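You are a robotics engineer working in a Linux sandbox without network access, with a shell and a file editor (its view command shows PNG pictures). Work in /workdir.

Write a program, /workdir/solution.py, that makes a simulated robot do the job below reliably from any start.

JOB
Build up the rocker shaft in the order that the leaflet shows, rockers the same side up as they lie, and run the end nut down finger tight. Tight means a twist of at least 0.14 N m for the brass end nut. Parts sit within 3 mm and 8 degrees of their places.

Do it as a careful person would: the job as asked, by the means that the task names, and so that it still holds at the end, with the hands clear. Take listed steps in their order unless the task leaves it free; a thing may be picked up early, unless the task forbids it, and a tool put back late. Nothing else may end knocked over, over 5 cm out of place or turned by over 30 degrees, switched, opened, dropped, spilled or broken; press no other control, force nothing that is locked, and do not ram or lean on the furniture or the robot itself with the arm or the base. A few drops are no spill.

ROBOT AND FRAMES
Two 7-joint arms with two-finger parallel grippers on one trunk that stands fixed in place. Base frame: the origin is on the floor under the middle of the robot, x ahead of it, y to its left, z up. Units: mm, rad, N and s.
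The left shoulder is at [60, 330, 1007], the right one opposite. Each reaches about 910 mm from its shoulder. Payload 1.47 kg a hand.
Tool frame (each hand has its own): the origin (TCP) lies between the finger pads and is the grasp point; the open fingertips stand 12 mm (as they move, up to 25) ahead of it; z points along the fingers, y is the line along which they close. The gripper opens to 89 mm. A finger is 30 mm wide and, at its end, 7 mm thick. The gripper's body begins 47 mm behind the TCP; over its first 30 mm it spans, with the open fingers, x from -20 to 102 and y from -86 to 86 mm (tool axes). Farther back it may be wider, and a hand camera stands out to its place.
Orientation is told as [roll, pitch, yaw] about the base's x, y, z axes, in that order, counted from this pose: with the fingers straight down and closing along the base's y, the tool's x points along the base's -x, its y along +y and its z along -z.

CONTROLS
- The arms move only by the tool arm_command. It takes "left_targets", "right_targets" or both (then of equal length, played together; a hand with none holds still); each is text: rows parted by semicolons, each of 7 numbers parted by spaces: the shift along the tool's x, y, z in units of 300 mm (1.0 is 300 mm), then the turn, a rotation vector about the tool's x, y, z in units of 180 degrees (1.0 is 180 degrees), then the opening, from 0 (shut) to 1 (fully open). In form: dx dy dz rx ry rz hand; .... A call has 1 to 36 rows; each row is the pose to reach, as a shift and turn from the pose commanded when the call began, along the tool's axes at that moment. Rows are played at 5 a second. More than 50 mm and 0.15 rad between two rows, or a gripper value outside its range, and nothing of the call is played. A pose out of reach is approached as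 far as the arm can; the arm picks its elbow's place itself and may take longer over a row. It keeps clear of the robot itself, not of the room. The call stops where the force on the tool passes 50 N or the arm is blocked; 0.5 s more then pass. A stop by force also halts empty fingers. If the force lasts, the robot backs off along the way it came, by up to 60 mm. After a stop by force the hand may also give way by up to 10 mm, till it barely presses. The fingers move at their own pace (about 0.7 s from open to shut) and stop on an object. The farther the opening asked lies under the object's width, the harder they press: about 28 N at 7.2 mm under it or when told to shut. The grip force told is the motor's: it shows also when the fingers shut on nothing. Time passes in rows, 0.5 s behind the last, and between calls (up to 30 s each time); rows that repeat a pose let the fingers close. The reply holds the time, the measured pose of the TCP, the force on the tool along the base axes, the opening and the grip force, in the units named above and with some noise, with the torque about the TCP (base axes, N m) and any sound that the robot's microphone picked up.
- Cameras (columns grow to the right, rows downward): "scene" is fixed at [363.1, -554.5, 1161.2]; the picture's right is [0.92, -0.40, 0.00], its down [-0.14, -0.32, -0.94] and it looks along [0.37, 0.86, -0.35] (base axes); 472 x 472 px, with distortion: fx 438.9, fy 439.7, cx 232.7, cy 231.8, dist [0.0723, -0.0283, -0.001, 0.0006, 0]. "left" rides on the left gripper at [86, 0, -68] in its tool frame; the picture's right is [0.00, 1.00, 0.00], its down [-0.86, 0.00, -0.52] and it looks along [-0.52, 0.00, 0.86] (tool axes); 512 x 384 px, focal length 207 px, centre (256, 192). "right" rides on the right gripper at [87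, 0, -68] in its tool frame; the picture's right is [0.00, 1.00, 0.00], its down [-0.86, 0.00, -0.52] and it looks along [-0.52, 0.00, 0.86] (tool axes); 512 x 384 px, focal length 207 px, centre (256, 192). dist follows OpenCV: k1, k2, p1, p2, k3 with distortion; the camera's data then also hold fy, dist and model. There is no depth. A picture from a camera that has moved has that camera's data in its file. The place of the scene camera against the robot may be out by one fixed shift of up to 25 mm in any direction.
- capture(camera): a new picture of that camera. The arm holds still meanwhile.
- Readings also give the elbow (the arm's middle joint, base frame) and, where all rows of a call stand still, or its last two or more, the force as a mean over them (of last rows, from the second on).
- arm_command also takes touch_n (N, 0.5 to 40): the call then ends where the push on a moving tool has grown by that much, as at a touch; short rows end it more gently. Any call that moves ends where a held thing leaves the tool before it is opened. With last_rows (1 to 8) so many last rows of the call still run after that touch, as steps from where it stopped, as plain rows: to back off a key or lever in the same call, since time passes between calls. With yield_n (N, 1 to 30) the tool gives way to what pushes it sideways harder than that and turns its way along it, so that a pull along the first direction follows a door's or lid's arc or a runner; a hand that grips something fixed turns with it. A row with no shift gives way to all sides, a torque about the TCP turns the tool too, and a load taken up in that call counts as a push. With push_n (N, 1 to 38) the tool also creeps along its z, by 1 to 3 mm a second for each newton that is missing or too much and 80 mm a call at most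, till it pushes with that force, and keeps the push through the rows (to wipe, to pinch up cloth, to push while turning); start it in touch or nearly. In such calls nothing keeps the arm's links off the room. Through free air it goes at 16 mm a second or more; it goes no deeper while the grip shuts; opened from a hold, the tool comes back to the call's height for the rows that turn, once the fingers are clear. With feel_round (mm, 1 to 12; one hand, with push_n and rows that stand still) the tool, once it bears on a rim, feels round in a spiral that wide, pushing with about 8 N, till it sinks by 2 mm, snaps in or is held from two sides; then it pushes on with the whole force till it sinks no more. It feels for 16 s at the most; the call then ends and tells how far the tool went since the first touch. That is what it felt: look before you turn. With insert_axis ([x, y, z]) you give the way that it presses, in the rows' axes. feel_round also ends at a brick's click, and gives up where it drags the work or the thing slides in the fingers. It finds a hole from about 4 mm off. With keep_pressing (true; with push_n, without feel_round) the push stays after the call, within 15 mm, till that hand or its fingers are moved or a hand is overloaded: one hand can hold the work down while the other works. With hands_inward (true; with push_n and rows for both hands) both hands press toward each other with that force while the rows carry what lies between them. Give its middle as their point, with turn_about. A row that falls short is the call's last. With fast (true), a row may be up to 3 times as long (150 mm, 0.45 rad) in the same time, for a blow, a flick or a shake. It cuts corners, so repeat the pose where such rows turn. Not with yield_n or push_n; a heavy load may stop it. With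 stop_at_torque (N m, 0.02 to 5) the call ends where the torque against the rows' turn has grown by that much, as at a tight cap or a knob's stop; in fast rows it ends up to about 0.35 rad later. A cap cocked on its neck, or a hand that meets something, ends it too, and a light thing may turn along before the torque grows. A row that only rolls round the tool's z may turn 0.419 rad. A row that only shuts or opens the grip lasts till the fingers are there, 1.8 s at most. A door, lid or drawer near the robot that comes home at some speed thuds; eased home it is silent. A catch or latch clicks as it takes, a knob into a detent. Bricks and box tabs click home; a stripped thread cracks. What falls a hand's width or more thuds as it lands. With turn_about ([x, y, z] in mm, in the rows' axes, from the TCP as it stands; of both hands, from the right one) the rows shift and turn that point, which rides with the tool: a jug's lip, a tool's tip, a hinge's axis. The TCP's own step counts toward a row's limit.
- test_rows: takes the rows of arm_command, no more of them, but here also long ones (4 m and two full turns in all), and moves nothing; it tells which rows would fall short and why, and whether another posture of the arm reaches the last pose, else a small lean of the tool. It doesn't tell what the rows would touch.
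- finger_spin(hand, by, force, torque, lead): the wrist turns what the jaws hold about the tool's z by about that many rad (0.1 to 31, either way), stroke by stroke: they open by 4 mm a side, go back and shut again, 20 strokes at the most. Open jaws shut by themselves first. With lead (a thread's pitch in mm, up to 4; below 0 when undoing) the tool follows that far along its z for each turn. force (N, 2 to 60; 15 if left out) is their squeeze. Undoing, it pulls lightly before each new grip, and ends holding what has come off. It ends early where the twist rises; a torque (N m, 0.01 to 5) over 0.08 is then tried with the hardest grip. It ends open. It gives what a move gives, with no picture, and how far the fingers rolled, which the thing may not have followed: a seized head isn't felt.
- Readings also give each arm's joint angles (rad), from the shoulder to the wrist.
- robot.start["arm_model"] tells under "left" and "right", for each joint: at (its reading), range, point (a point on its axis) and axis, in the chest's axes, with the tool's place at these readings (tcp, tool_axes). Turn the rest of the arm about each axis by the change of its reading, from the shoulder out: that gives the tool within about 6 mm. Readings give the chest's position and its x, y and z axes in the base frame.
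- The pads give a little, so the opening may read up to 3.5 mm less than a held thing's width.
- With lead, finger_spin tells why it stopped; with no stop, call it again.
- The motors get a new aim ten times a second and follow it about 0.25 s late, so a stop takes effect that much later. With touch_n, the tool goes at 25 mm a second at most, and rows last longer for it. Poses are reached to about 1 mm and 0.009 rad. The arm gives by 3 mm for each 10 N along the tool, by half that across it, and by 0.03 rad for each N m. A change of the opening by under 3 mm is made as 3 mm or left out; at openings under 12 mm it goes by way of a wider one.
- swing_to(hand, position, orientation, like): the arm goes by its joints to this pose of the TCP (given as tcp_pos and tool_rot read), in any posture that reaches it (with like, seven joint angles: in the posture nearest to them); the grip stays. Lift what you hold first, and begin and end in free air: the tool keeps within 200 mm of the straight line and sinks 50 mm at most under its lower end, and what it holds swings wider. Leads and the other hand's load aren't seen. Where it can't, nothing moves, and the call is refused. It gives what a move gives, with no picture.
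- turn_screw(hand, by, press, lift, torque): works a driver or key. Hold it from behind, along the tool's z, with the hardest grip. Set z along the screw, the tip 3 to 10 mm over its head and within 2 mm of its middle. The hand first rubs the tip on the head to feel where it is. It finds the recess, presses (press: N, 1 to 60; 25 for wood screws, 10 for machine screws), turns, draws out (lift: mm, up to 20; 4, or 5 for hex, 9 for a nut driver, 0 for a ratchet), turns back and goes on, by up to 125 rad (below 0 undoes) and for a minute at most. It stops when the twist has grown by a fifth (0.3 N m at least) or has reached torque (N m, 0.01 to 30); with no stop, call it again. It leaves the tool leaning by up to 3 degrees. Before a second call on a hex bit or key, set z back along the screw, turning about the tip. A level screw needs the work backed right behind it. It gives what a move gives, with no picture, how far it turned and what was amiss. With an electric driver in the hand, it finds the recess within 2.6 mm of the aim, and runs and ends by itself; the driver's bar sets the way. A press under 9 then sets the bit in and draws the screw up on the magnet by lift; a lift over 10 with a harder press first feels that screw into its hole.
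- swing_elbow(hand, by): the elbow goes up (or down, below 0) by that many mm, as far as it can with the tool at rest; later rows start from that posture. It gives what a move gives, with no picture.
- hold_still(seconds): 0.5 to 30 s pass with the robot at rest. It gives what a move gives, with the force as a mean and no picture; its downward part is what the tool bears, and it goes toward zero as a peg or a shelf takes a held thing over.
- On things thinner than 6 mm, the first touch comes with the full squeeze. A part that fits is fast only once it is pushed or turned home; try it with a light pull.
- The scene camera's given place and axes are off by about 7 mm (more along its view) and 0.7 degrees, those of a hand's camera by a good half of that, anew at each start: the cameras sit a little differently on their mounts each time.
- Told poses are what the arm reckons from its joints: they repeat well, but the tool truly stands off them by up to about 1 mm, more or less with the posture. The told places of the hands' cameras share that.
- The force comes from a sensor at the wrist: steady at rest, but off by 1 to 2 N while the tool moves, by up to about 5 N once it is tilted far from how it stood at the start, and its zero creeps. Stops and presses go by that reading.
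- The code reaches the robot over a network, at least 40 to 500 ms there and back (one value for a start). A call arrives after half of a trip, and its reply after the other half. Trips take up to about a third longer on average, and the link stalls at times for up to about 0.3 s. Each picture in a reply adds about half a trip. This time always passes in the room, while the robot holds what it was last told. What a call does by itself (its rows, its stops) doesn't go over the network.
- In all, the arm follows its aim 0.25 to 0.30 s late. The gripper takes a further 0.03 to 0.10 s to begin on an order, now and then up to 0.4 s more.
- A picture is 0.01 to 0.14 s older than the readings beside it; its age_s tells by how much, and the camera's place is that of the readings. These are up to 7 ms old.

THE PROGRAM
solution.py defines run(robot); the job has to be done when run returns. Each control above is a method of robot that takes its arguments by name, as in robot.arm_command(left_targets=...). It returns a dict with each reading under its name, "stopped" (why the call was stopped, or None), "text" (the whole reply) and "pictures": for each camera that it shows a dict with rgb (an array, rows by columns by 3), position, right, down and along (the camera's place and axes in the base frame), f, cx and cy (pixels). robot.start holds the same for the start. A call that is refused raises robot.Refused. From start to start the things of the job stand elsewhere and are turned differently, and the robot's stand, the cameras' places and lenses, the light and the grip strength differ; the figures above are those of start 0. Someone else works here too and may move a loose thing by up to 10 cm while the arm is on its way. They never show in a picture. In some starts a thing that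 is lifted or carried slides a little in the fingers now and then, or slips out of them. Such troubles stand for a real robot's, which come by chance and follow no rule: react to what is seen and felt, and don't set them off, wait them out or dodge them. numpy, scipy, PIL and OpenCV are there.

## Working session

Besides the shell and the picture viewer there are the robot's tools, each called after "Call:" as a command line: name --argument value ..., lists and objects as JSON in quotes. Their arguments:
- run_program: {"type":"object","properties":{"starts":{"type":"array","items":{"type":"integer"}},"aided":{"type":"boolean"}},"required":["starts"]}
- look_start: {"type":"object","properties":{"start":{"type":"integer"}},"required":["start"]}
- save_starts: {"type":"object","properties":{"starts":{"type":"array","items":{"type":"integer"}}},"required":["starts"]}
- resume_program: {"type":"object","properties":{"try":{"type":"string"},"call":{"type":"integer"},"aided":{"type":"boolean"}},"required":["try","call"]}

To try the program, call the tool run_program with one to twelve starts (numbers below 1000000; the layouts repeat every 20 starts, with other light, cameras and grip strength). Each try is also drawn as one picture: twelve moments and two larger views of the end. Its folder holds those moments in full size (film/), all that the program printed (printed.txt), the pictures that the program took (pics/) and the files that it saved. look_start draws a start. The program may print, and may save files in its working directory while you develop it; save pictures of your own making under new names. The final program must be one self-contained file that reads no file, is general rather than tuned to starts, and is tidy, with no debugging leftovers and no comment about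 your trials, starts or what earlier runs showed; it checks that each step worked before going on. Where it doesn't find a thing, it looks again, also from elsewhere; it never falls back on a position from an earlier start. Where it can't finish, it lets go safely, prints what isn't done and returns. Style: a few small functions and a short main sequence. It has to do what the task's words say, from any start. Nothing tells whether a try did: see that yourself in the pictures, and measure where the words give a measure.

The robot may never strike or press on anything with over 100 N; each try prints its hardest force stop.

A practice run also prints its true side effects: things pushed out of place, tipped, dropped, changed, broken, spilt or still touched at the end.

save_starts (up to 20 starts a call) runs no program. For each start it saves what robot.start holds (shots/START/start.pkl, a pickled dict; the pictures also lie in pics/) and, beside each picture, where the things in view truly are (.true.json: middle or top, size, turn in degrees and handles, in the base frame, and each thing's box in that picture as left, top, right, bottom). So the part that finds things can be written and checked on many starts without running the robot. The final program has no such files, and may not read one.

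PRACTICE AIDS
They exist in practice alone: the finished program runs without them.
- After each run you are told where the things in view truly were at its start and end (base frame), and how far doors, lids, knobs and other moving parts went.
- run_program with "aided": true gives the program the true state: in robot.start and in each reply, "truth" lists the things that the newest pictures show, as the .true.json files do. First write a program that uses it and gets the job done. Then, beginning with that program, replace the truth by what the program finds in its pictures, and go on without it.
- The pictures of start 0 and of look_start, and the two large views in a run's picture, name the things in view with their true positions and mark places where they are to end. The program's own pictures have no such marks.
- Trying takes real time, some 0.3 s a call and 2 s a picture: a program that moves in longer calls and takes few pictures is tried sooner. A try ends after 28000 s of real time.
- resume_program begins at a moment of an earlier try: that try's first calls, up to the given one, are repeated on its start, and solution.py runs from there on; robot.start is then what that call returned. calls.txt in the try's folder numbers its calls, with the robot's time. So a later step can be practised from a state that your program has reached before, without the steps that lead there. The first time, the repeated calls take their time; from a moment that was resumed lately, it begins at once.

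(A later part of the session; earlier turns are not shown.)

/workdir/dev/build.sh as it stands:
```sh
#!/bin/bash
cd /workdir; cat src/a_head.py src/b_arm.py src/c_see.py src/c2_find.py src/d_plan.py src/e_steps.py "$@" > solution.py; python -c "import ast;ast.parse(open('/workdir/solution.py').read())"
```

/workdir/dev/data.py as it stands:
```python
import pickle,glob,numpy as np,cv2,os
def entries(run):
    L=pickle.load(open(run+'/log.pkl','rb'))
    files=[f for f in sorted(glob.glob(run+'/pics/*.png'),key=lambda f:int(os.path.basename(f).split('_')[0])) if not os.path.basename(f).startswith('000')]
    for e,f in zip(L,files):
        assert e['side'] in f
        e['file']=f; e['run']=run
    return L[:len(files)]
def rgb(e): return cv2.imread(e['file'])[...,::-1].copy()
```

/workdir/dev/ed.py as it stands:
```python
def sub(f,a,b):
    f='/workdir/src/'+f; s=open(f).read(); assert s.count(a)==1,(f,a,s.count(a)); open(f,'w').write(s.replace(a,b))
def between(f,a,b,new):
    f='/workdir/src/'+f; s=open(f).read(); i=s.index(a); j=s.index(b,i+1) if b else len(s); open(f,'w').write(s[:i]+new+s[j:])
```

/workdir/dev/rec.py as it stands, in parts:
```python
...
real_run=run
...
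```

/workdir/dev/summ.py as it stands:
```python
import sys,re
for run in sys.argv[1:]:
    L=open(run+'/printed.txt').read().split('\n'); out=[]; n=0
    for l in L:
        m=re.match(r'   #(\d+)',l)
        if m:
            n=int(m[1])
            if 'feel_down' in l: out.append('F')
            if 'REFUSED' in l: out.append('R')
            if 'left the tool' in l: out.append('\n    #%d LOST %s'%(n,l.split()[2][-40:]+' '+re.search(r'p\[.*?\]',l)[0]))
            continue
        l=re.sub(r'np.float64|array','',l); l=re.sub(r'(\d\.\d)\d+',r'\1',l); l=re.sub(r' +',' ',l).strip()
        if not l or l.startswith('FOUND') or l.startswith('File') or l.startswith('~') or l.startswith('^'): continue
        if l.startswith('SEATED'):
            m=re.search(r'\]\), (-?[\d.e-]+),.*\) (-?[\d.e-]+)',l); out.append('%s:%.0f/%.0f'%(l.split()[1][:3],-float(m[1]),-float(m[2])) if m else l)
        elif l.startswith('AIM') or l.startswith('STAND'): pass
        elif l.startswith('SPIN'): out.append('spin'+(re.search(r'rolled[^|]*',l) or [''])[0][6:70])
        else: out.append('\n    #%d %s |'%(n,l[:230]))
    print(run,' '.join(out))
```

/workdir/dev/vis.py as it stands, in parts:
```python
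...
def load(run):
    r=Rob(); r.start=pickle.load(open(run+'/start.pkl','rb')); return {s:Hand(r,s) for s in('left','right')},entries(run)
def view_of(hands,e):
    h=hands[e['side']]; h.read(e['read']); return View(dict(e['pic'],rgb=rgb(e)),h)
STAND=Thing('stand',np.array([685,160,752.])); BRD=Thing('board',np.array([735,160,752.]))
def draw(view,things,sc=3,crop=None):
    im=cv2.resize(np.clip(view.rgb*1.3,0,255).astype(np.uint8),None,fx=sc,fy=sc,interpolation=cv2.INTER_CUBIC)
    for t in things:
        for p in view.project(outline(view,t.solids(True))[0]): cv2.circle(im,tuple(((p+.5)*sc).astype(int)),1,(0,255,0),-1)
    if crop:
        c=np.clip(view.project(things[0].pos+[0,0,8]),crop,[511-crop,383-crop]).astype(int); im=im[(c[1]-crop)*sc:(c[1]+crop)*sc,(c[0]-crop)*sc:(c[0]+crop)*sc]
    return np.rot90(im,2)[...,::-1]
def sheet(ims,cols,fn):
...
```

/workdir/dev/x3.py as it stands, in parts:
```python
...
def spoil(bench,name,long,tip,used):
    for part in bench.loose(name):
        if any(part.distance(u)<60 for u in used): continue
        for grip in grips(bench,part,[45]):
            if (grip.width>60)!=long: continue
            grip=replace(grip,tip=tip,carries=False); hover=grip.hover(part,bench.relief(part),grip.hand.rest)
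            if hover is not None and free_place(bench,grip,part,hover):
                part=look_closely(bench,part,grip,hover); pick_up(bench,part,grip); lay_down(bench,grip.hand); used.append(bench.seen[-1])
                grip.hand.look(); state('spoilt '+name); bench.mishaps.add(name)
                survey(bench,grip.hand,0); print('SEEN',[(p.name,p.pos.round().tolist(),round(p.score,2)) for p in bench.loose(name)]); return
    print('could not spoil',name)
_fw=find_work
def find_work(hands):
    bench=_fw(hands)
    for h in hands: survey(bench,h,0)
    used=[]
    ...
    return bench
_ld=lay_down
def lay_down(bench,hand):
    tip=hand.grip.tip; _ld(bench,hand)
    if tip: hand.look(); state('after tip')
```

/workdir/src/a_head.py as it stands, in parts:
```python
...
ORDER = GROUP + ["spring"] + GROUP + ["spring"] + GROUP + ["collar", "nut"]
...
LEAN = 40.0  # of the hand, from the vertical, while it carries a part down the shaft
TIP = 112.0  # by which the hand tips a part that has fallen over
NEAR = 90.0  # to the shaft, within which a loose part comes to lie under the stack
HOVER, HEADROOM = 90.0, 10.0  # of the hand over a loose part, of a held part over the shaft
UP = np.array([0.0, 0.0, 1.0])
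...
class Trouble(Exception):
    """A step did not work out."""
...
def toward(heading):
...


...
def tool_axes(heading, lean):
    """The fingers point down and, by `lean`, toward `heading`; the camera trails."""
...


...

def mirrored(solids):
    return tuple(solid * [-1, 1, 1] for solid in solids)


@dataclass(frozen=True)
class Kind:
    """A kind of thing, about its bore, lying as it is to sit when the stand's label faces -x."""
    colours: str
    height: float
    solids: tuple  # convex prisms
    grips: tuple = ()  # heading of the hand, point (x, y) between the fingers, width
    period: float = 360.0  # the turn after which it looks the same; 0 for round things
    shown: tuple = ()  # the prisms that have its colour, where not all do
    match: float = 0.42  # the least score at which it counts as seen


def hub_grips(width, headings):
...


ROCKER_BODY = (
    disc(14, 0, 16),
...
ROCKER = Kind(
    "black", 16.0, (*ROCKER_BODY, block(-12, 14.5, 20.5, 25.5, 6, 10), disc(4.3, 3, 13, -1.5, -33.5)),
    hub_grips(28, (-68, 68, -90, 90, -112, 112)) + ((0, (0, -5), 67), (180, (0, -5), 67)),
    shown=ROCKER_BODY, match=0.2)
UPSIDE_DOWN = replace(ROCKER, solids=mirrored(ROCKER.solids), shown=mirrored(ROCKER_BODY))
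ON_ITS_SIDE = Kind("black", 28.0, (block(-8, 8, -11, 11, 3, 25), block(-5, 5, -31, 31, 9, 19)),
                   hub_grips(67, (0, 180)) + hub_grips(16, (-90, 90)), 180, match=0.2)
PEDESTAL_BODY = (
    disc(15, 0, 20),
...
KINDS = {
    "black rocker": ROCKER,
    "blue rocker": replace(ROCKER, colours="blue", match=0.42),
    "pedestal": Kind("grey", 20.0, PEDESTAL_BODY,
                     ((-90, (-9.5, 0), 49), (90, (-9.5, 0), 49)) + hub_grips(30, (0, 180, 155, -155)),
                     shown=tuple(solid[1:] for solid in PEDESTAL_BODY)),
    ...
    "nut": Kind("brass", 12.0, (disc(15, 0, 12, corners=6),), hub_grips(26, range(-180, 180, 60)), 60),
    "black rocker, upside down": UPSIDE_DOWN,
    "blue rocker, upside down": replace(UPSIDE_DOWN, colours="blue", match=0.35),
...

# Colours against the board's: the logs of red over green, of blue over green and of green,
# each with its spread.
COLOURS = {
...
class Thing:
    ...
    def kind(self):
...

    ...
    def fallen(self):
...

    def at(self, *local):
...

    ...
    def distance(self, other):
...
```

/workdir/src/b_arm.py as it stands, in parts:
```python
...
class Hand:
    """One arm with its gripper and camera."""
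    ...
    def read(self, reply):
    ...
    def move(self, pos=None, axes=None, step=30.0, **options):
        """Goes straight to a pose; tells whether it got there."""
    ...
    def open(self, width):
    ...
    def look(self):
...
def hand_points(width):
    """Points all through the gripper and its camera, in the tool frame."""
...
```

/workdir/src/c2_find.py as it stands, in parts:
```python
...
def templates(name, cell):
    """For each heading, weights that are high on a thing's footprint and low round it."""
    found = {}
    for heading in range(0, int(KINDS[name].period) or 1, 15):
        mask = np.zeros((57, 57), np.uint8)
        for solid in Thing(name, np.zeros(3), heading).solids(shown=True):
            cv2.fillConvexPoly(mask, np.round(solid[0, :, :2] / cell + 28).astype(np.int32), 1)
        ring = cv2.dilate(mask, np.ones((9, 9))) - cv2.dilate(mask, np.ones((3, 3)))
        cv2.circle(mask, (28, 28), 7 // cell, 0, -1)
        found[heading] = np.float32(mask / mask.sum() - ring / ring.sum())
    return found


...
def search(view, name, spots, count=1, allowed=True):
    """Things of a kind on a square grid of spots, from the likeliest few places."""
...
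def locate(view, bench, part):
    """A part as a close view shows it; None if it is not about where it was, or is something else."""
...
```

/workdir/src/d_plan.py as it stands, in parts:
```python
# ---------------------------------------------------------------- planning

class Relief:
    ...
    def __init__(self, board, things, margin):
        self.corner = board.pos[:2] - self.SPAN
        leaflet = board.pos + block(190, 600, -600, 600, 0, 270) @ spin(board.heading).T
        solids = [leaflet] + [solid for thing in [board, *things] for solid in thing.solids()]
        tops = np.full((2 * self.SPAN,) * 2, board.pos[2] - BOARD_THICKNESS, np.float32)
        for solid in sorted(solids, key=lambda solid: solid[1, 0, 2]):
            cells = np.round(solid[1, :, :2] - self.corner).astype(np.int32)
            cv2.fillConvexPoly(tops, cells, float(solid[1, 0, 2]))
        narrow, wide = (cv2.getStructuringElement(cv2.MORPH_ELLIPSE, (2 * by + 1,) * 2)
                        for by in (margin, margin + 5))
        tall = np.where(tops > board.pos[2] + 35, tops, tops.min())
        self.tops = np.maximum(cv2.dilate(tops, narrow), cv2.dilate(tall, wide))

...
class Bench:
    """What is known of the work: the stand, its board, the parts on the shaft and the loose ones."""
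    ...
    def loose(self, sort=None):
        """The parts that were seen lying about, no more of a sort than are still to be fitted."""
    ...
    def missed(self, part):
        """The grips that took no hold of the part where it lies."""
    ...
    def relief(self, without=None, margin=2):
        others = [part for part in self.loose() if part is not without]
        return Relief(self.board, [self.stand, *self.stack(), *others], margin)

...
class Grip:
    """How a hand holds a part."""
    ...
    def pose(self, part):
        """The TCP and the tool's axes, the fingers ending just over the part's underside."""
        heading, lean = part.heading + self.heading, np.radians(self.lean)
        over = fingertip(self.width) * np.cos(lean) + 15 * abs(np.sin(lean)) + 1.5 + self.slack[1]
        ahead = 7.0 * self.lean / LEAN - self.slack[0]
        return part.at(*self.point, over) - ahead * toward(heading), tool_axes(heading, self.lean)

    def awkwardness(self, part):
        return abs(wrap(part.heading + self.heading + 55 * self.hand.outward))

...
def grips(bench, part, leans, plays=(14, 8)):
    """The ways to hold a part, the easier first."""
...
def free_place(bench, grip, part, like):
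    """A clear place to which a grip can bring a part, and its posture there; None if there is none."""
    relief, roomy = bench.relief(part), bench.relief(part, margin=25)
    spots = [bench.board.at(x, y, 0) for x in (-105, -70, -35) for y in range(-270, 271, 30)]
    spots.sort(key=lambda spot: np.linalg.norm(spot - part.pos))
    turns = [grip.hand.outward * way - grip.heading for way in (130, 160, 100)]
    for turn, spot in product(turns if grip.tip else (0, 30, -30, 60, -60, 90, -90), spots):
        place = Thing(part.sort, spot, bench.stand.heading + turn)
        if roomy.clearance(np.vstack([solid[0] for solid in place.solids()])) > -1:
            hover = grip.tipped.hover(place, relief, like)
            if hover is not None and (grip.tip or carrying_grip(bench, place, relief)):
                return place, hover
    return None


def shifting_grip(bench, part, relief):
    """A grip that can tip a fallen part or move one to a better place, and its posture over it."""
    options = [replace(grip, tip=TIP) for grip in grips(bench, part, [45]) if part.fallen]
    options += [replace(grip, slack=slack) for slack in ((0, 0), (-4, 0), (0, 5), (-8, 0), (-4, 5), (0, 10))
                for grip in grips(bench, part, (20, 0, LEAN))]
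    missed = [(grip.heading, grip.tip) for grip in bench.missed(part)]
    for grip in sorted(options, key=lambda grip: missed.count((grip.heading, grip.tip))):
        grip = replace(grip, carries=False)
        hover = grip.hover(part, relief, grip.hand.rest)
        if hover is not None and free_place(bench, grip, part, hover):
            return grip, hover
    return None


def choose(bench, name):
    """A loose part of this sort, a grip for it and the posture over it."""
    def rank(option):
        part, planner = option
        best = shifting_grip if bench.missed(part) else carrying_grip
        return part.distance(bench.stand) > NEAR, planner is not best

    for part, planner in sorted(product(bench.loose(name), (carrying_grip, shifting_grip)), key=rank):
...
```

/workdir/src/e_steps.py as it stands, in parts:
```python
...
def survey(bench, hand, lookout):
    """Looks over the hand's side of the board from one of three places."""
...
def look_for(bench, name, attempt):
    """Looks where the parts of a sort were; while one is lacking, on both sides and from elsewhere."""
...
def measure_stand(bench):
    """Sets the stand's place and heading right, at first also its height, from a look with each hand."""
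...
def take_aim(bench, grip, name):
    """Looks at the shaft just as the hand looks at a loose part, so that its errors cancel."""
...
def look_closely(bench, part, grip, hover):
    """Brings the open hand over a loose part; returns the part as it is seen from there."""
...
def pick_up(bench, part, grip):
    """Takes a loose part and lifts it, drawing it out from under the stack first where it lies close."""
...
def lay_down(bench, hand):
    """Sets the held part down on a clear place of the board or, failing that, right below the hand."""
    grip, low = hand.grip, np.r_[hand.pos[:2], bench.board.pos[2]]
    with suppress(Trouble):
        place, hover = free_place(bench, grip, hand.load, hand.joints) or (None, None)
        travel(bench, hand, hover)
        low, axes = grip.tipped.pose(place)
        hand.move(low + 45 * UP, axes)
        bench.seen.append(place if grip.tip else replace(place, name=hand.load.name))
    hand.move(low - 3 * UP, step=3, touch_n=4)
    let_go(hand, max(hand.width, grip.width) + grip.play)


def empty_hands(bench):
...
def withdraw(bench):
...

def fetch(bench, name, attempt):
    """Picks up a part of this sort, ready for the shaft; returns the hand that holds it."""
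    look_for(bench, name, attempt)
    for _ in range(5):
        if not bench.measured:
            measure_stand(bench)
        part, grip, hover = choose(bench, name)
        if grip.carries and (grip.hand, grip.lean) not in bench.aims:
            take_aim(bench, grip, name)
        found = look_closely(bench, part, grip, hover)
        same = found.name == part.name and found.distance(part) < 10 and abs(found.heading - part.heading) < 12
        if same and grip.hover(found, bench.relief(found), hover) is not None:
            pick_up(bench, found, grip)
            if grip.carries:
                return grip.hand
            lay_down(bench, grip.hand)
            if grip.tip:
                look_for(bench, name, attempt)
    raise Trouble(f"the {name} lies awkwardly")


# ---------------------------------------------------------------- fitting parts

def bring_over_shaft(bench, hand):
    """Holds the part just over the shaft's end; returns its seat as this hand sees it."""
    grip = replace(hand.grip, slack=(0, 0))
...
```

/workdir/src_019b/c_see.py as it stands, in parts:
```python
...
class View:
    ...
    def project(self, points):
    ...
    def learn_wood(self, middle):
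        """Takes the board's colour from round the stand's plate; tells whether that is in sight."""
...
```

```bash
cd /workdir; python - <<'EOF'
s=open('dev/summ.py').read()
s=s.replace("""m=re.search(r'\\]\\), (-?[\\d.e-]+),.*\\) (-?[\\d.e-]+)',l)""","""m=re.search(r'\\]\\), \\(?(-?[\\d.e-]+)\\)?,.*\\) (-?[\\d.e-]+)',l)""")
s=s.replace("if not l or l.startswith('FOUND')","if l.startswith('FOUND') and ',' in l.split('[')[0]: out.append('\\n    #%d %s |'%(n,l[:100])); continue\n        if not l or l.startswith('STATE spoilt') or l.startswith('SEEN') or l.startswith('FOUND')")
open('dev/summ.py','w').write(s)
EOF
python dev/summ.py runs/020_start27 runs/020_start2 runs/020_start9 | cut -c1-200 | uniq -f1 | awk '!s[substr($0,10,60)]++'; grep FOUND runs/020_start27/printed.txt | tail -12 | cut -c1-150
```

```text
runs/020_start27 R 
    #38 STATE after tip [('blue inl', [627, -105, 760], -122.0, 180)] | 
    #56 STATE after tip [('black ex', [716, 400, 764], 70.0, 90), ('blue inl', [627, -105, 760], -122.0, 180)] | 
    #74 STATE after tip [('black ex', [716, 400, 764], 70.0, 90), ('yellow s', [640, -19, 765], 140.0, 90), ('blue inl', [627, -105, 760], -122.0, 180)] | F bla:0/-0 F ped:-0/-1 blu:-0/1 spr:-0/-0 F b
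    #269 FOUND spring, on its side [636.3 -19.5 752.3] 49.8 0.5 0 45 14 (0.0, 0.0) | 
    #279 STATE after tip [('black ex', [716, 399, 764], 70.0, 90), ('blue inl', [627, -105, 760], -122.0, 180)] | spr:-0/-0 
    #304 FOUND black rocker, upside down [723.6 398.0 752.3] -5.3 0.2 180 45 14 (0.0, 0.0) | 
    #307 FOUND black rocker, on its side [715.6 394.9 752.3] -14.1 0.3 -68 45 14 (0.0, 0.0) | 
    #310 FOUND black rocker, upside down [719.6 390.8 752.3] -177.4 0.2 0 45 14 (0.0, 0.0) | 
    #313 FOUND black rocker, on its side [715.5 395.6 752.3] -191.8 0.2 112 45 14 (0.0, 0.0) | 
    #316 FOUND black rocker, upside down [720.6 391.1 752.3] -176.4 0.2 180 45 14 (0.0, 0.0) | 
    #316 the black rocker lies awkwardly; trying again | 
    #322 FOUND black rocker, on its side [716.2 396.1 752.3] 344.7 0.3 -68 40.0 14 (0.0, 0.0) | 
    #328 FOUND black rocker, upside down [713.3 400.7 752.3] 157.6 0.2 -68 40.0 14 (0.0, 0.0) | 
    #334 FOUND black rocker, upside down [713.7 400.7 752.3] 158.0 0.2 -68 40.0 14 (0.0, 0.0) | 
    #340 FOUND black rocker, on its side [715.8 395.7 752.3] 165.7 0.3 112 45 14 (0.0, 0.0) | 
    #343 FOUND black rocker, upside down [719.4 391.2 752.3] 181.7 0.2 180 45 14 (0.0, 0.0) | 
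    #346 FOUND black rocker, on its side [715.4 393.8 752.3] 168.7 0.2 112 45 14 (0.0, 0.0) | 
    #353 FOUND black rocker, upside down [713.3 400.5 752.3] 157.5 0.2 -68 40.0 14 (0.0, 0.0) | 
    #362 FOUND black rocker, upside down [713.3 400.4 752.3] 158.0 0.2 -68 40.0 14 (0.0, 0.0) | 
    #365 FOUND black rocker, upside down [723.1 396.5 752.3] -5.8 0.2 180 45 14 (0.0, 0.0) | 
    #368 FOUND black rocker, on its side [715.6 395.4 752.3] -14.2 0.3 -68 45 14 (0.0, 0.0) | 
    #371 FOUND black rocker, upside down [720.1 390.8 752.3] -177.4 0.2 0 45 14 (0.0, 0.0) | 
    #377 FOUND black rocker, on its side [715.9 396.1 752.3] 344.7 0.3 -68 40.0 14 (0.0, 0.0) | 
    #380 FOUND black rocker, upside down [720.6 389.8 752.3] 182.1 0.2 0 45 14 (0.0, 0.0) | 
    #383 FOUND black rocker, on its side [715.6 394.1 752.3] 168.3 0.2 112 45 14 (0.0, 0.0) | 
    #390 FOUND black rocker, upside down [713.1 400.6 752.3] 157.3 0.2 -68 40.0 14 (0.0, 0.0) | 
    #396 FOUND black rocker, on its side [715.5 395.7 752.3] 165.4 0.3 112 45 14 (0.0, 0.0) | 
    #399 FOUND black rocker, upside down [719.0 391.1 752.3] 181.0 0.2 180 45 14 (0.0, 0.0) | 
    #402 FOUND black rocker, on its side [715.6 395.7 752.3] 167.3 0.2 112 45 14 (0.0, 0.0) | 
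    #409 FOUND black rocker, upside down [713.0 400.7 752.3] 157.3 0.2 -68 40.0 14 (0.0, 0.0) | 
    #418 FOUND black rocker, upside down [713.5 400.7 752.3] 158.6 0.2 -68 40.0 14 (0.0, 0.0) | 
    #421 FOUND black rocker, upside down [723.3 396.7 752.3] -5.5 0.2 180 45 14 (0.0, 0.0) | 
    #424 FOUND black rocker, on its side [715.6 395.3 752.3] -13.7 0.3 -68 45 14 (0.0, 0.0) | 
    #427 FOUND black rocker, upside down [724.6 398.5 752.3] 1.2 0.2 0 45 14 (0.0, 0.0) | 
    #433 FOUND black rocker, on its side [715.8 395.6 752.3] 345.0 0.3 -68 40.0 14 (0.0, 0.0) | 
    #436 FOUND black rocker, upside down [719.4 390.7 752.3] 181.8 0.2 0 45 14 (0.0, 0.0) | 
    #439 FOUND black rocker, on its side [715.7 394.2 752.3] 168.4 0.2 112 45 14 (0.0, 0.0) | 
    #442 FOUND black rocker, upside down [720.2 391.0 752.3] 183.0 0.2 180 45 14 (0.0, 0.0) | 
    #445 FOUND black rocker, on its side [715.3 394.7 752.3] 168.4 0.2 112 45 14 (0.0, 0.0) | 
    #451 FOUND black rocker, on its side [715.7 393.9 752.3] 165.4 0.2 112 45 14 (0.0, 0.0) | 
    #454 FOUND black rocker, upside down [719.9 391.1 752.3] 182.8 0.2 180 45 14 (0.0, 0.0) | 
    #457 FOUND black rocker, on its side [715.5 395.4 752.3] 168.8 0.2 112 45 14 (0.0, 0.0) | 
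    #460 FOUND black rocker, upside down [720.6 391.2 752.3] 183.4 0.2 180 45 14 (0.0, 0.0) | 
    #463 FOUND black rocker, on its side [715.6 394.1 752.3] 168.8 0.2 112 45 14 (0.0, 0.0) | 
    #472 FOUND black rocker, upside down [713.2 400.8 752.3] 157.8 0.2 -68 40.0 14 (0.0, 0.0) | 
    #475 FOUND black rocker, upside down [723.3 396.5 752.3] -5.4 0.2 180 45 14 (0.0, 0.0) | 
    #478 FOUND black rocker, on its side [715.4 395.1 752.3] -14.4 0.3 -68 45 14 (0.0, 0.0) | 
    #481 FOUND black rocker, upside down [719.9 390.9 752.3] -177.6 0.2 0 45 14 (0.0, 0.0) | 
    #487 FOUND black rocker, on its side [715.6 394.4 752.3] 344.8 0.3 -68 40.0 14 (0.0, 0.0) | 
    #493 FOUND black rocker, upside down [713.7 400.9 752.3] 157.7 0.2 -68 40.0 14 (0.0, 0.0) | 
    #499 FOUND black rocker, upside down [713.5 401.2 752.3] 157.1 0.2 -68 40.0 14 (0.0, 0.0) | 
    #509 FOUND black rocker, upside down [713.6 400.9 752.3] 158.0 0.2 -68 40.0 14 (0.0, 0.0) | 
    #513 the black rocker, upside down is not where it was; trying again | 
    #513 Not done: the black rocker could not be fitted. Still to be fitted: black rocker, pedestal, blue rocker, collar, nut. | 
    #514 end t 1144.2 |
runs/020_start2 R 
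    #39 STATE after tip [('black ex', [648, 398, 766], -138.0, 90)] | R R 
    #61 STATE after tip [('black ex', [648, 398, 766], -138.0, 90), ('blue inl', [699, -75, 764], 141.0, 90)] | 
    #78 STATE after tip [('yellow s', [634, -23, 765], 140.0, 90), ('black ex', [648, 398, 766], -138.0, 90), ('blue inl', [699, -75, 764], 141.0, 90)] | bla:-1/-0 ped:-0/-3 F blu:2/0 spr:-0/2 
    #179 FOUND black rocker, on its side [659.4 405.9 751.1] 124.7 0.3 -90 45 14 (0.0, 0.0) | 
    #181 FOUND black rocker, on its side [651.9 400.8 751.1] 131.1 0.3 -90 40.0 14 (-4, 0) | R R F 
    #211 the black rocker did not go down the shaft; trying again | F bla:-4/-0 
    #255 STRAIGHTENED black rocker -0.5 0.0 False | F ped:-0/-3 blu:1/0 
    #304 FOUND spring, on its side [635.3 -19.2 751.1] 50.1 0.5 15 40.0 14 (0.0, 0.0) | F F F 
    #323 the spring did not go down the shaft; trying again | R R 
    #347 the spring is not where it was; trying again | 
    #358 FOUND spring, on its side [630.0 -25.4 751.1] 0.8 0.4 0 45 14 (0.0, 0.0) | R 
    #370 STATE after tip [('black ex', [629, 397, 766], 90.0, 90), ('blue inl', [699, -75, 764], 141.0, 90)] | spr:-0/1 
    #395 FOUND black rocker, on its side [628.2 390.3 751.1] -0.7 0.4 -90 45 14 (0.0, 0.0) | R 
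    #407 STATE after tip [('black ex', [633, 388, 785], -179.0, 90), ('blue inl', [699, -75, 764], 141.0, 90)] | 
    #413 FOUND black rocker, on its side [644.4 374.0 751.1] 398.8 0.3 -90 40.0 14 (0.0, 0.0) | 
    #416 FOUND black rocker, on its side [647.2 372.4 751.1] 400.6 0.3 -90 45 14 (0.0, 0.0) | R 
    #428 STATE after tip [('black ex', [614, 377, 766], 142.0, 90), ('blue inl', [699, -75, 764], 141.0, 90)] | 
    #434 FOUND black rocker, on its side [616.2 374.5 751.1] 227.8 0.3 68 40.0 14 (0.0, 0.0) | 
    #437 FOUND black rocker, on its side [619.6 371.3 751.1] 230.4 0.4 90 45 14 (0.0, 0.0) | R 
    #451 STATE after tip [('black ex', [633, -92, 785], -175.0, 90), ('blue inl', [699, -75, 764], 141.0, 90)] | 
    #472 FOUND black rocker, upside down [643.4 -55.7 751.1] 365.8 0.2 -112 20 14 (0, 0) | 
    #485 FOUND black rocker, upside down [643.0 -55.3 751.1] 188.6 0.2 -112 20 14 (0, 0) | 
    #510 FOUND black rocker, upside down [643.7 -55.1 751.1] 188.4 0.2 -112 20 14 (0, 0) | 
    #529 FOUND black rocker, upside down [642.8 -55.7 751.1] 189.3 0.2 -112 20 14 (0, 0) | 
    #542 FOUND black rocker, upside down [643.6 -55.4 751.1] 188.1 0.2 -112 20 14 (0, 0) | 
    #567 FOUND black rocker, upside down [642.8 -55.5 751.1] 189.1 0.2 -112 20 14 (0, 0) | 
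    #586 FOUND black rocker, upside down [643.7 -55.6 751.1] 188.6 0.2 -112 20 14 (0, 0) | 
    #599 FOUND black rocker, upside down [643.4 -55.4 751.1] 188.0 0.2 -112 20 14 (0, 0) | 
    #624 FOUND black rocker, upside down [643.1 -55.3 751.1] 189.0 0.2 -112 20 14 (0, 0) | 
    #643 FOUND black rocker, upside down [643.4 -55.4 751.1] 188.2 0.2 -112 20 14 (0, 0) | 
    #656 FOUND black rocker, upside down [643.2 -55.3 751.1] 188.6 0.2 -112 20 14 (0, 0) | 
    #660 end t 1302.1 |
runs/020_start9 R 
    #39 STATE after tip [('black ex', [629, 407, 766], -18.0, 90)] | 
    #43 could not spoil blue rocker | 
    #57 STATE after tip [('yellow s', [641, -20, 765], 140.0, 90), ('black ex', [629, 407, 766], -18.0, 90)] | F bla:-8/-0 
    #114 STRAIGHTENED black rocker 1.5 0.0 False | F ped:0/-3 F blu:-0/2 F spr:-0/-1 bla:-4/-0 ped:-1/-4 F blu:-0/-0 F F F 
    #310 FOUND spring, on its side [636.9 -30.0 752.3 ] -14.1 0.3 60 40.0 14 (0.0, 0.0) | 
    #312 FOUND spring, on its side [637.6 -28.2 752.3 ] 4.0 0.4 0 45 14 (0.0, 0.0) | 
    #315 FOUND spring, on its side [635.5 -28.7 752.3 ] 0.8 0.4 0 45 14 (0.0, 0.0) | R 
    #327 STATE after tip [('black ex', [629, 407, 766], -18.0, 90)] | F spr:-0/-0 
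    #353 FOUND black rocker, on its side [622.3 410.1 752.3 ] 71.4 0.3 -90 45 14 (0.0, 0.0) | R 
    #365 STATE after tip [('black ex', [634, 339, 764], -49.0, 90)] | 
    #371 FOUND black rocker, on its side [631.0 344.7 752.3 ] 399.5 0.2 -112 45 14 (0.0, 0.0) | 
    #388 FOUND black rocker, on its side [631.0 344.1 752.3 ] 399.4 0.2 -112 45 14 (0.0, 0.0) | 
    #391 FOUND black rocker, on its side [634.3 340.0 752.3 ] 400.2 0.3 -90 45 14 (0.0, 0.0) | R 
    #403 STATE after tip [('black ex', [668, 370, 766], -50.0, 90)] | 
    #409 FOUND black rocker, on its side [664.1 376.0 752.3 ] 400.0 0.3 -90 45 14 (0.0, 0.0) | 
    #412 FOUND black rocker, on its side [664.5 375.7 752.3 ] 399.4 0.3 -90 45 14 (0.0, 0.0) | 
    #421 FOUND black rocker, on its side [664.7 375.7 752.3 ] 39.8 0.3 -90 45 14 (0.0, 0.0) | 
    #427 FOUND black rocker, on its side [663.8 376.1 752.3 ] 44.4 0.2 -90 40.0 14 (0.0, 0.0) | 
    #430 FOUND black rocker, on its side [664.1 376.1 752.3 ] 40.2 0.3 -90 45 14 (0.0, 0.0) | R 
    #442 STATE after tip [('black ex', [635, 368, 764], -49.0, 90)] | 
    #448 FOUND black rocker, on its side [631.3 373.3 752.3 ] 41.1 0.3 -90 45 14 (0.0, 0.0) | 
    #454 FOUND black rocker, on its side [634.8 369.5 752.3 ] 40.1 0.3 -90 45 14 (0.0, 0.0) | R 
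    #466 STATE after tip [('black ex', [633, 371, 766], -50.0, 90)] | 
    #472 FOUND black rocker, on its side [629.1 377.1 752.3 ] 39.5 0.3 -90 45 14 (0.0, 0.0) | 
    #482 STATE after tip [('black ex', [639, 313, 764], -56.0, 90)] | 
    #488 FOUND black rocker, on its side [635.7 319.0 752.3 ] 33.9 0.3 -90 45 14 (0.0, 0.0) | R 
    #500 STATE after tip [('black ex', [635, 338, 766], -50.0, 90)] | 
    #506 FOUND black rocker, on its side [630.7 344.8 752.3 ] 39.8 0.3 -90 45 14 (0.0, 0.0) | R 
    #518 STATE after tip [('black ex', [630, 334, 764], -46.0, 90)] | 
    #524 FOUND black rocker, on its side [629.9 334.8 752.3 ] 43.2 0.3 -90 45 14 (0.0, 0.0) | R 
    #536 STATE after tip [('black ex', [633, 340, 766], -50.0, 90)] | 
    #544 FOUND black rocker, on its side [628.7 346.8 752.3 ] 401.8 0.2 -112 45 14 (0.0, 0.0) | 
    #547 FOUND black rocker, on its side [628.7 347.0 752.3 ] 399.2 0.3 -90 45 14 (0.0, 0.0) | R 
    #553 LOST wn>lay_down>travel>swing><genexpr>>swing p[615.4, 345.9, 867.7] 
    #561 STATE after tip [] | 
    #599 the left arm found no free way; trying again | F ped:-0/-0 F blu:0/1 F col:-0/1 
    #684 TOUCH [-0.7 -0.3 9.0] | spin 10.0 False 6.6 [-0.7 -0.3 7.0] 39.2 spin 10.0 False 4.2 [-1.5 0.4 5.7] 39.2 spin 10.0 False 1.8 [-1.3 0.0 3.3] 39.2 spin 7.5 True 0.0 [-0.5 -0.7 1.3] 39.2 
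    #695 The rocker shaft is built up and its nut is tight. | 
    #696 end t 1569.0 |
FOUND black rocker [723.11631089 394.55288994 752.35534668] 172.20000000000002 0.23427295684814453 180 45 14 (0.0, 0.0)
FOUND black rocker, upside down [713.21631089 400.85288994 752.35534668] 157.8 0.22295641899108887 -68 40.0 14 (0.0, 0.0)
FOUND black rocker, upside down [723.31631089 396.55288994 752.35534668] -5.400000000000034 0.26530855894088745 180 45 14 (0.0, 0.0)
FOUND black rocker, on its side [715.41631089 395.15288994 752.35534668] -14.400000000000034 0.3206714987754822 -68 45 14 (0.0, 0.0)
FOUND black rocker, upside down [719.91631089 390.95288994 752.35534668] -177.60000000000008 0.24621327221393585 0 45 14 (0.0, 0.0)
FOUND black rocker, on its side [715.61631089 394.45288994 752.35534668] 344.8 0.32438981533050537 -68 40.0 14 (0.0, 0.0)
FOUND black rocker [722.51631089 391.65288994 752.35534668] 171.79999999999995 0.2837022542953491 0 45 14 (0.0, 0.0)
FOUND black rocker, upside down [713.71631089 400.95288994 752.35534668] 157.79999999999995 0.22501222789287567 -68 40.0 14 (0.0, 0.0)
FOUND black rocker [722.51631089 389.95288994 752.35534668] 171.59999999999994 0.284803181886673 180 45 14 (0.0, 0.0)
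FOUND black rocker, upside down [713.51631089 401.25288994 752.35534668] 157.19999999999993 0.23323848843574524 -68 40.0 14 (0.0, 0.0)
FOUND black rocker [721.71631089 392.45288994 752.35534668] 172.20000000000002 0.29767751693725586 180 45 14 (0.0, 0.0)
FOUND black rocker, upside down [713.61631089 400.95288994 752.35534668] 158.0 0.22230784595012665 -68 40.0 14 (0.0, 0.0)
```

```bash
cd /workdir; cat > dev/v12.py <<'EOF'
# crops of fallen parts in close views
exec(open('dev/vis.py').read())
ims=[]
for run,ns in (('020_start27',(304,307,310,313,322,328,269)),('020_start9',(353,371,391,409,427,310,312)),('020_start2',(179,181,395,413,434,304,358))):
    hands,L=load('runs/'+run)
    for e in L:
        if e['n'] in ns:
            v=view_of(hands,e); p=Thing(*e['things']['part'])
            T=min(e['truth'],key=lambda t:np.hypot(*(np.array(t['centre'][:2])-p.pos[:2])))
            if e['n'] in ns[::3]: print(e['n'],T['centre'],T['size'],T['yaw'],T['foot_top_z'])
            im=cv2.resize(np.clip(v.rgb*1.3,0,255).astype(np.uint8),None,fx=2,fy=2,interpolation=cv2.INTER_CUBIC); crop=52
            c=np.clip(v.project(np.array(T['centre'])),crop,[511-crop,383-crop]).astype(int); ims.append(np.rot90(im[(c[1]-crop)*2:(c[1]+crop)*2,(c[0]-crop)*2:(c[0]+crop)*2],2)[...,::-1])
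sheet(ims,7,'v/a.png')
EOF
python dev/v12.py
```

```text
269 [639.0, -18.0, 764.0] [25.0, 25.0, 30.0] 140.0 [747.0, 781.0]
304 [716.0, 399.0, 764.0] [67.0, 29.0, 16.0] 70.0 [744.0, 784.0]
313 [716.0, 399.0, 764.0] [67.0, 29.0, 16.0] 70.0 [744.0, 784.0]
312 [636.0, -27.0, 764.0] [25.0, 25.0, 30.0] 90.0 [747.0, 781.0]
353 [629.0, 407.0, 766.0] [67.0, 29.0, 16.0] -18.0 [743.0, 789.0]
409 [668.0, 370.0, 766.0] [67.0, 29.0, 16.0] -50.0 [743.0, 789.0]
179 [648.0, 398.0, 766.0] [67.0, 29.0, 16.0] -138.0 [743.0, 789.0]
358 [631.0, -28.0, 764.0] [25.0, 25.0, 30.0] 90.0 [747.0, 781.0]
413 [633.0, 388.0, 785.0] [67.0, 29.0, 16.0] -179.0 [752.0, 819.0]
```

View /workdir/v/a.png

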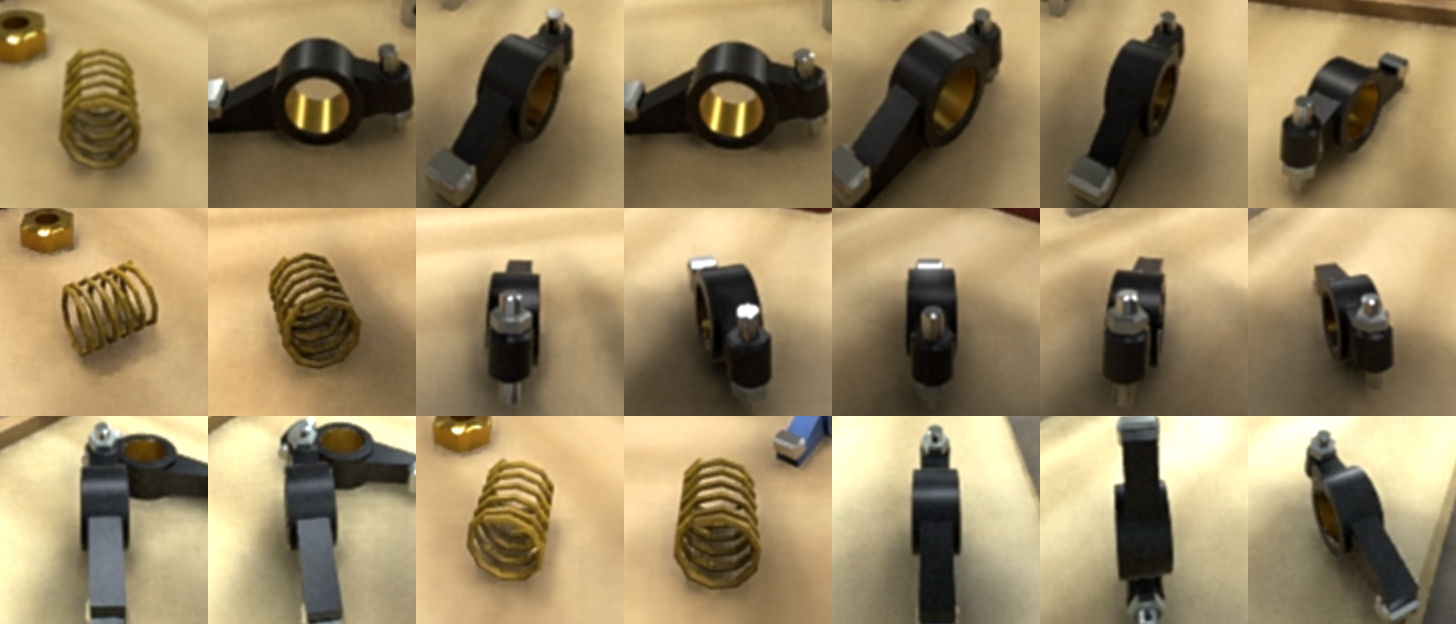

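```bash
cd /workdir; cat > /tmp/e3.py <<'EOF'
exec(open('/workdir/dev/ed.py').read())
sub('a_head.py','''def mirrored(solids):
    return tuple(solid * [-1, 1, 1] for solid in solids)


''','''def footprint(points):
    return cv2.convexHull(points.reshape(-1, 3)[:, :2].round().astype(np.int32))


''')
sub('a_head.py','''counts as seen
''','''counts as seen
    tips: tuple = ()  # for a fallen part: heading of the hand, angle that tips it upright
''')
sub('a_head.py','''ROCKER_BODY = (''','''def fallen(kind, angles, grips, tips):
    """A kind as it lies after a fall that has turned it about z, y and x."""
    turn = Rotation.from_euler("zyx", angles, degrees=True).as_matrix().T
    solids, shown = ([(solid - kind.height / 2 * UP) @ turn for solid in group]
                     for group in (kind.solids, kind.shown))
    lift = -solids[0][..., 2].min() * UP
    return Kind(kind.colours, 2 * lift[2], tuple(solid + lift for solid in solids), grips,
                kind.period or 180, tuple(solid + lift for solid in shown), min(kind.match, 0.25), tips)


ROCKER_BODY = (''')
between('a_head.py','UPSIDE_DOWN = ','PEDESTAL_BODY = (','')
between('a_head.py','    "black rocker, upside down"','    "foot"','')
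sub('a_head.py','''
# Colours against''','''KINDS["spring, on its side"] = fallen(KINDS["spring"], (0, 90, 0), hub_grips(25, (0, 180)) + hub_grips(30, (-90, 90)),
                                      ((0, 100), (180, 100)))
for rocker in ("black rocker", "blue rocker"):
    KINDS[rocker + ", upside down"] = fallen(KINDS[rocker], (0, 180, 0), ROCKER.grips, ((0, 132), (180, 132)))
    KINDS[rocker + ", pad down"] = fallen(KINDS[rocker], (0, -90, 14), ((0, (0, -5), 67), *hub_grips(16, (-90, 90))), ((0, 105),))
    KINDS[rocker + ", pad up"] = fallen(KINDS[rocker], (180, -90, -11), ((0, (0, 5), 67), *hub_grips(16, (-90, 90))), ((0, 105),))

# Colours against''')
sub('a_head.py','''TIP = 112.0  # by which the hand tips a part that has fallen over
''','')
sub('c2_find.py','np.round(solid[0, :, :2] / cell + 28).astype(np.int32)','footprint(solid / cell + 28)')
sub('d_plan.py','''        for solid in sorted(solids, key=lambda solid: solid[1, 0, 2]):
            cells = np.round(solid[1, :, :2] - self.corner).astype(np.int32)
            cv2.fillConvexPoly(tops, cells, float(solid[1, 0, 2]))
''','''        for solid in sorted(solids, key=lambda solid: solid[..., 2].max()):
            cv2.fillConvexPoly(tops, footprint(solid - [*self.corner, 0]), float(solid[..., 2].max()))
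''')
between('d_plan.py','        """The TCP and the tool\'s axes, the fingers','    def awkwardness','''        """The TCP and the tool's axes, the hand ending just over the part's underside."""
        heading = part.heading + self.heading
        axes = tool_axes(heading, self.lean)
        over = 1.5 - (hand_points(self.width) @ axes[2]).min() + self.slack[1]
        ahead = 7.0 * self.lean / LEAN - self.slack[0]
        return part.at(*self.point, over) - ahead * toward(heading), axes

''')
sub('d_plan.py','''    options = [replace(grip, tip=TIP) for grip in grips(bench, part, [45]) if part.fallen]
''','''    tips = dict(part.kind.tips)
    options = [replace(grip, tip=tips[grip.heading]) for grip in grips(bench, part, [45]) if grip.heading in tips]
''')
sub('e_steps.py','hand.move(low - 3 * UP, step=3, touch_n=4)','hand.move(low, step=3, touch_n=4)')
EOF
python /tmp/e3.py
cat > dev/v13.py <<'EOF'
# classification of parts in close views, with the fallen kinds on
exec(open('dev/vis.py').read())
print('over',[round(Grip(None,0,(0,0),w,l).pose(STAND)[0][2]-752,1) for w,l in ((28,40),(49,40),(26,0),(67,45),(67,-60),(67,-87),(25,-55))])
ims=[]; conf=Counter(); done=set()
for run in sorted(sum((glob.glob(a) for a in sys.argv[1:]),[])):
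    hands,L=load(run)
    for e in L[:2]: view_of(hands,e).learn_wood(STAND.pos)
    b=Bench(None,STAND,BRD); b.mishaps=set(ORDER)
    for e in L:
        if not e['who'].endswith('look_closely'): continue
        p=e['things']['part']; name=p[0].split(',')[0]
        if name not in ('spring','black rocker','blue rocker'): continue
        T=min(e['truth'],key=lambda t:np.hypot(*(np.array(t['centre'][:2])-p[1][:2])))
        key=(run,tuple(np.round(np.array(T['centre'])/5)),round(p[2]/20),tuple(np.round(np.array(e['pic']['position'])/30)))
        if key in done: continue
        done.add(key)
        state={0:'flat',180:'flipped'}.get(T['tilt'],'side%d'%T['centre'][2] if T['tilt']==90 else 'lean')
        v=view_of(hands,e); f=locate(v,b,Thing(name,p[1],p[2]))
        conf[name,state,f and f.name.split(', ')[-1]]+=1
        if state!='flat' and 'rocker' in name and f: ims.append(draw(v,[f],1,60))
for k,n in sorted(conf.items(),key=str): print(k,n)
sheet(ims[:48],12,'v/a.png')
EOF
time python dev/v13.py 'runs/020_*' 'runs/017_start[126]'
```

```text
over [np.float64(30.4), np.float64(28.8), np.float64(26.7), np.float64(26.2), np.float64(24.4), np.float64(51.2), np.float64(28.2)]
('black rocker', 'flat', 'black rocker') 23
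('black rocker', 'flat', None) 2
('black rocker', 'lean', 'black rocker') 1
('black rocker', 'side764', 'pad down') 2
('black rocker', 'side764', 'pad up') 21
('black rocker', 'side764', None) 1
('black rocker', 'side766', 'pad down') 12
('black rocker', 'side766', 'pad up') 4
('black rocker', 'side785', 'pad up') 2
('black rocker', 'side785', 'upside down') 1
('black rocker', 'side785', None) 2
('blue rocker', 'flat', 'blue rocker') 14
('spring', 'flat', 'spring') 14
('spring', 'side764', 'on its side') 6
('spring', 'side765', 'on its side') 4
real	0m49.207s
user	0m48.798s
sys	0m0.272s
```

View /workdir/v/a.png

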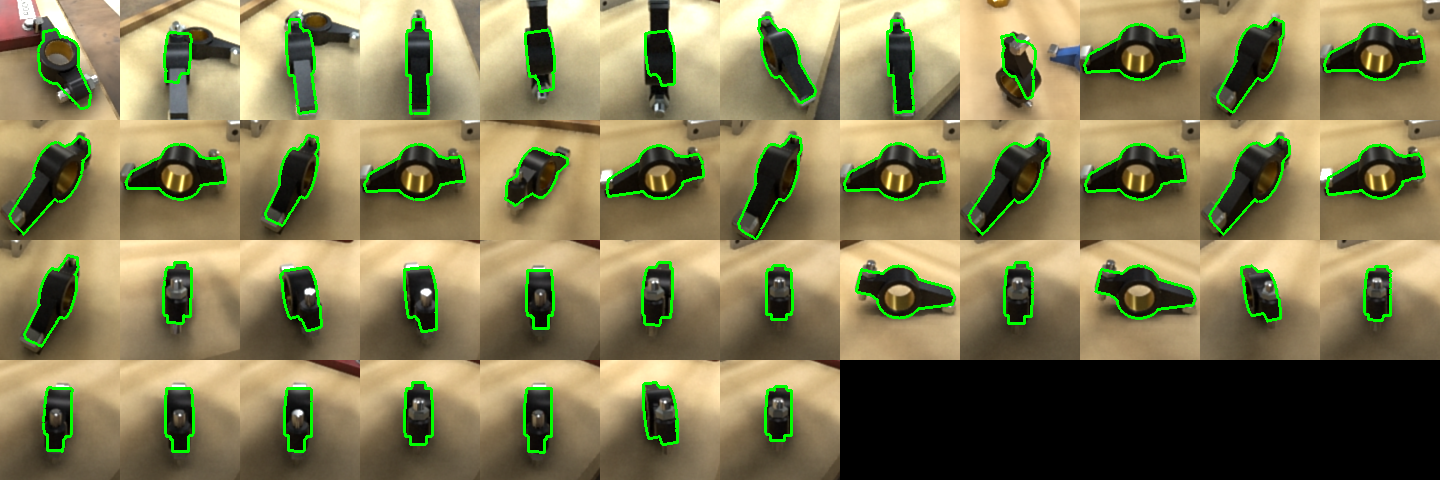

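```bash
cd /workdir; cat > /tmp/e4.py <<'EOF'
exec(open('/workdir/dev/ed.py').read())
sub('d_plan.py','''        best = shifting_grip if bench.missed(part) else carrying_grip
        return part.distance(bench.stand) > NEAR, planner is not best
''','''        can_wait = not part.fallen and part.distance(bench.stand) > NEAR
        return can_wait, (planner is shifting_grip) != bool(bench.missed(part))
''')
between('e_steps.py','def fetch','# ------','''def fetch(bench, name, attempt):
    """Picks up a part of this sort, ready for the shaft; returns the hand that holds it."""
    look_for(bench, name, attempt)
    for looks in range(8):
        if not bench.measured:
            measure_stand(bench)
        part, grip, hover = choose(bench, name)
        if grip.carries and (grip.hand, grip.lean) not in bench.aims:
            take_aim(bench, grip, name)
        found = look_closely(bench, part, grip, hover)
        if found.name != part.name or found.distance(part) > 10 or abs(found.heading - part.heading) > 12:
            if grip.carries or looks < 3:
                continue
            found = part
        if grip.hover(found, bench.relief(found), hover) is not None:
            pick_up(bench, found, grip)
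            if grip.carries:
                return grip.hand
            lay_down(bench, grip.hand)
            if grip.tip:
                look_for(bench, name, attempt)
    raise Trouble(f"the {name} lies awkwardly")


''')
sub('d_plan.py','others = [part for part in self.loose() if part is not without]','others = [part for part in self.loose() if not without or part.distance(without) > 22]')
EOF
python /tmp/e4.py
cat > /tmp/t1.py <<'EOF'
exec(open('dev/vis.py').read())
hands,L=load('runs/020_start2'); b=Bench(list(hands.values()),STAND,BRD)
for name in ('black rocker, upside down','black rocker, pad up','spring, on its side'):
  for pos in ((630,400),(760,400),(760,-100),(640,-30),(700,260)):
    out=[]
    for h in range(0,360,45):
        p=Thing(name,np.array([*pos,752.]),h); b.seen=[p]; t=time.time(); r=shifting_grip(b,p,b.relief(p))
        if r:
            pl=free_place(b,r[0],p,r[1]); out.append('%s%d/%d(%.0fs)'%(r[0].hand.side[0],r[0].heading,r[0].tip,time.time()-t))
        else: out.append('none')
    print(name[-9:],pos,*out, pl[0].pos[:2], pl[0].heading)
EOF
python /tmp/t1.py
```

```text
side down (630, 400) l0/132(1s) l0/132(1s) l180/132(1s) l180/132(1s) l180/132(1s) l180/132(1s) l0/132(1s) l0/132(1s) [630. 400.] 130.0
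side down (760, 400) l0/132(1s) l0/132(1s) l0/132(1s) l180/0(1s) l180/132(1s) l180/132(1s) l180/132(1s) l0/0(1s) [700. 400.] 0.0
side down (760, -100) r68/0(1s) r0/132(2s) r0/132(2s) r180/132(2s) r180/132(2s) r180/0(1s) r180/132(2s) r0/132(2s) [665. 310.] -160.0
side down (640, -30) r0/132(2s) r0/132(2s) r-68/0(1s) r180/132(2s) r180/132(2s) r180/132(2s) r112/0(1s) r0/132(2s) [630. 310.] -160.0
side down (700, 260) l-68/0(1s) l-90/0(1s) l180/132(1s) l180/132(1s) l112/0(1s) l90/0(2s) l0/132(1s) l-68/0(1s) [700. 310.] 0.0
r, pad up (630, 400) l0/105(1s) l0/105(1s) l-90/0(1s) l0/105(1s) l90/0(1s) l90/0(1s) l0/105(1s) l0/105(1s) [630. 400.] 130.0
r, pad up (760, 400) l0/105(1s) l0/105(1s) l0/105(1s) l90/0(1s) l90/0(1s) l90/0(1s) l0/0(1s) l0/0(1s) [700. 400.] 0.0
r, pad up (760, -100) r0/105(1s) r0/0(1s) r0/105(1s) r-90/0(1s) r-90/0(1s) r90/0(1s) r90/0(1s) r0/105(1s) [700. -80.] -130.0
r, pad up (640, -30) r0/105(1s) r0/105(1s) r0/0(1s) r-90/0(1s) r-90/0(1s) r-90/0(1s) r90/0(1s) r0/105(1s) [630. -20.] -130.0
r, pad up (700, 260) l-90/0(1s) l-90/0(1s) l-90/0(1s) l90/0(1s) l90/0(1s) l90/0(1s) l0/105(1s) l0/105(1s) [630. 310.] 130.0
 its side (630, 400) l0/100(1s) l0/100(1s) l180/100(1s) l180/100(1s) l180/100(1s) l180/100(1s) l0/100(1s) l0/100(1s) [630. 400.] 130.0
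 its side (760, 400) l0/100(1s) l0/100(1s) l0/100(1s) l180/0(1s) l180/100(1s) l180/100(1s) l180/100(1s) l0/0(1s) [700. 400.] 0.0
 its side (760, -100) r0/100(1s) r0/100(1s) r0/100(1s) r180/100(1s) r180/100(1s) r180/100(1s) r180/100(1s) r0/100(1s) [ 700. -110.] -130.0
 its side (640, -30) r0/100(1s) r0/100(1s) r0/0(1s) r180/100(1s) r180/100(1s) r180/100(1s) r180/0(1s) r0/100(1s) [630. -20.] -130.0
 its side (700, 260) l0/100(1s) l-90/0(1s) l180/100(1s) l180/100(1s) l180/100(1s) l90/0(1s) l0/100(1s) l0/100(1s) [630. 310.] 130.0
```

```bash
cd /workdir; cat > /tmp/t2.py <<'EOF'
exec(open('dev/vis.py').read())
hands,L=load('runs/020_start2'); b=Bench(list(hands.values()),STAND,BRD); rel=b.relief()
for side,poss in (('right',((630,-80),(700,-80),(770,-80),(700,0),(770,0))),('left',((630,400),(700,400),(770,400),(700,310)))):
  h=hands[side]
  for lean in (-87,-80):
    for pos in poss:
        g=Grip(h,0,(0,-5),67,lean)
        print(side,lean,pos,[w for w in range(60,241,15) if g.hover(Thing('black rocker',np.array([*pos,752.]),h.outward*w),rel,h.rest) is not None])
EOF
python /tmp/t2.py
```

```text
right -87 (630, -80) [75, 90, 105, 210, 225, 240]
right -87 (700, -80) [90, 105, 210, 225]
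right -87 (770, -80) [105, 210, 225]
right -87 (700, 0) [210]
right -87 (770, 0) [195]
right -80 (630, -80) [75, 90, 105, 210, 225, 240]
right -80 (700, -80) [90, 105, 210, 225, 240]
right -80 (770, -80) [105, 210, 225]
right -80 (700, 0) [90, 105, 210]
right -80 (770, 0) [105]
left -87 (630, 400) [90, 105, 120, 135, 240]
left -87 (700, 400) [105]
left -87 (770, 400) []
left -87 (700, 310) []
left -80 (630, 400) [90, 105, 120, 135, 210, 240]
left -80 (700, 400) [105, 240]
left -80 (770, 400) []
left -80 (700, 310) [90, 105, 120]
```

```bash
cd /workdir; python - <<'EOF'
exec(open('/workdir/dev/ed.py').read())
sub('d_plan.py','for way in (130, 160, 100)]','for way in (105, 90, 130, 210)]')
s=open('dev/x3.py').read()
i=s.index('_fw=find_work'); j=s.index('_ld=lay_down')
s=s[:i]+'''def real_run(robot):
    hands=[Hand(robot, side) for side in ("left", "right")]; bench=find_work(hands); rng=np.random.default_rng()
    for h in hands: survey(bench,h,0)
    for name,tip in [('black rocker',132),('blue rocker',132),('black rocker',90),('blue rocker',90),('spring',90)]:
        try: spoil(bench,name,name!='spring',tip,[])
        except Trouble as t: print('spoil failed',t); empty_hands(bench)
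        bench.seen=[]
        for attempt in range(4):
            try:
                h=fetch(bench,name,attempt); lay_down(bench,h); h.look(); state('RESULT '+name); break
            except Trouble as t: print(t); empty_hands(bench)
    withdraw(bench)
'''+s[j:]
s=s.replace("    for part in bench.loose(name):","    look_for(bench,name,0)\n    for part in bench.loose(name):").replace("survey(bench,grip.hand,0); print('SEEN',[(p.name,p.pos.round().tolist(),round(p.score,2)) for p in bench.loose(name)]); return","return")
s=s.replace("state('after tip')","state('after tip %d'%tip)")
open('dev/x3.py','w').write(s)
EOF
dev/build.sh dev/rec.py dev/x3.py
```

```text
(no output)
```

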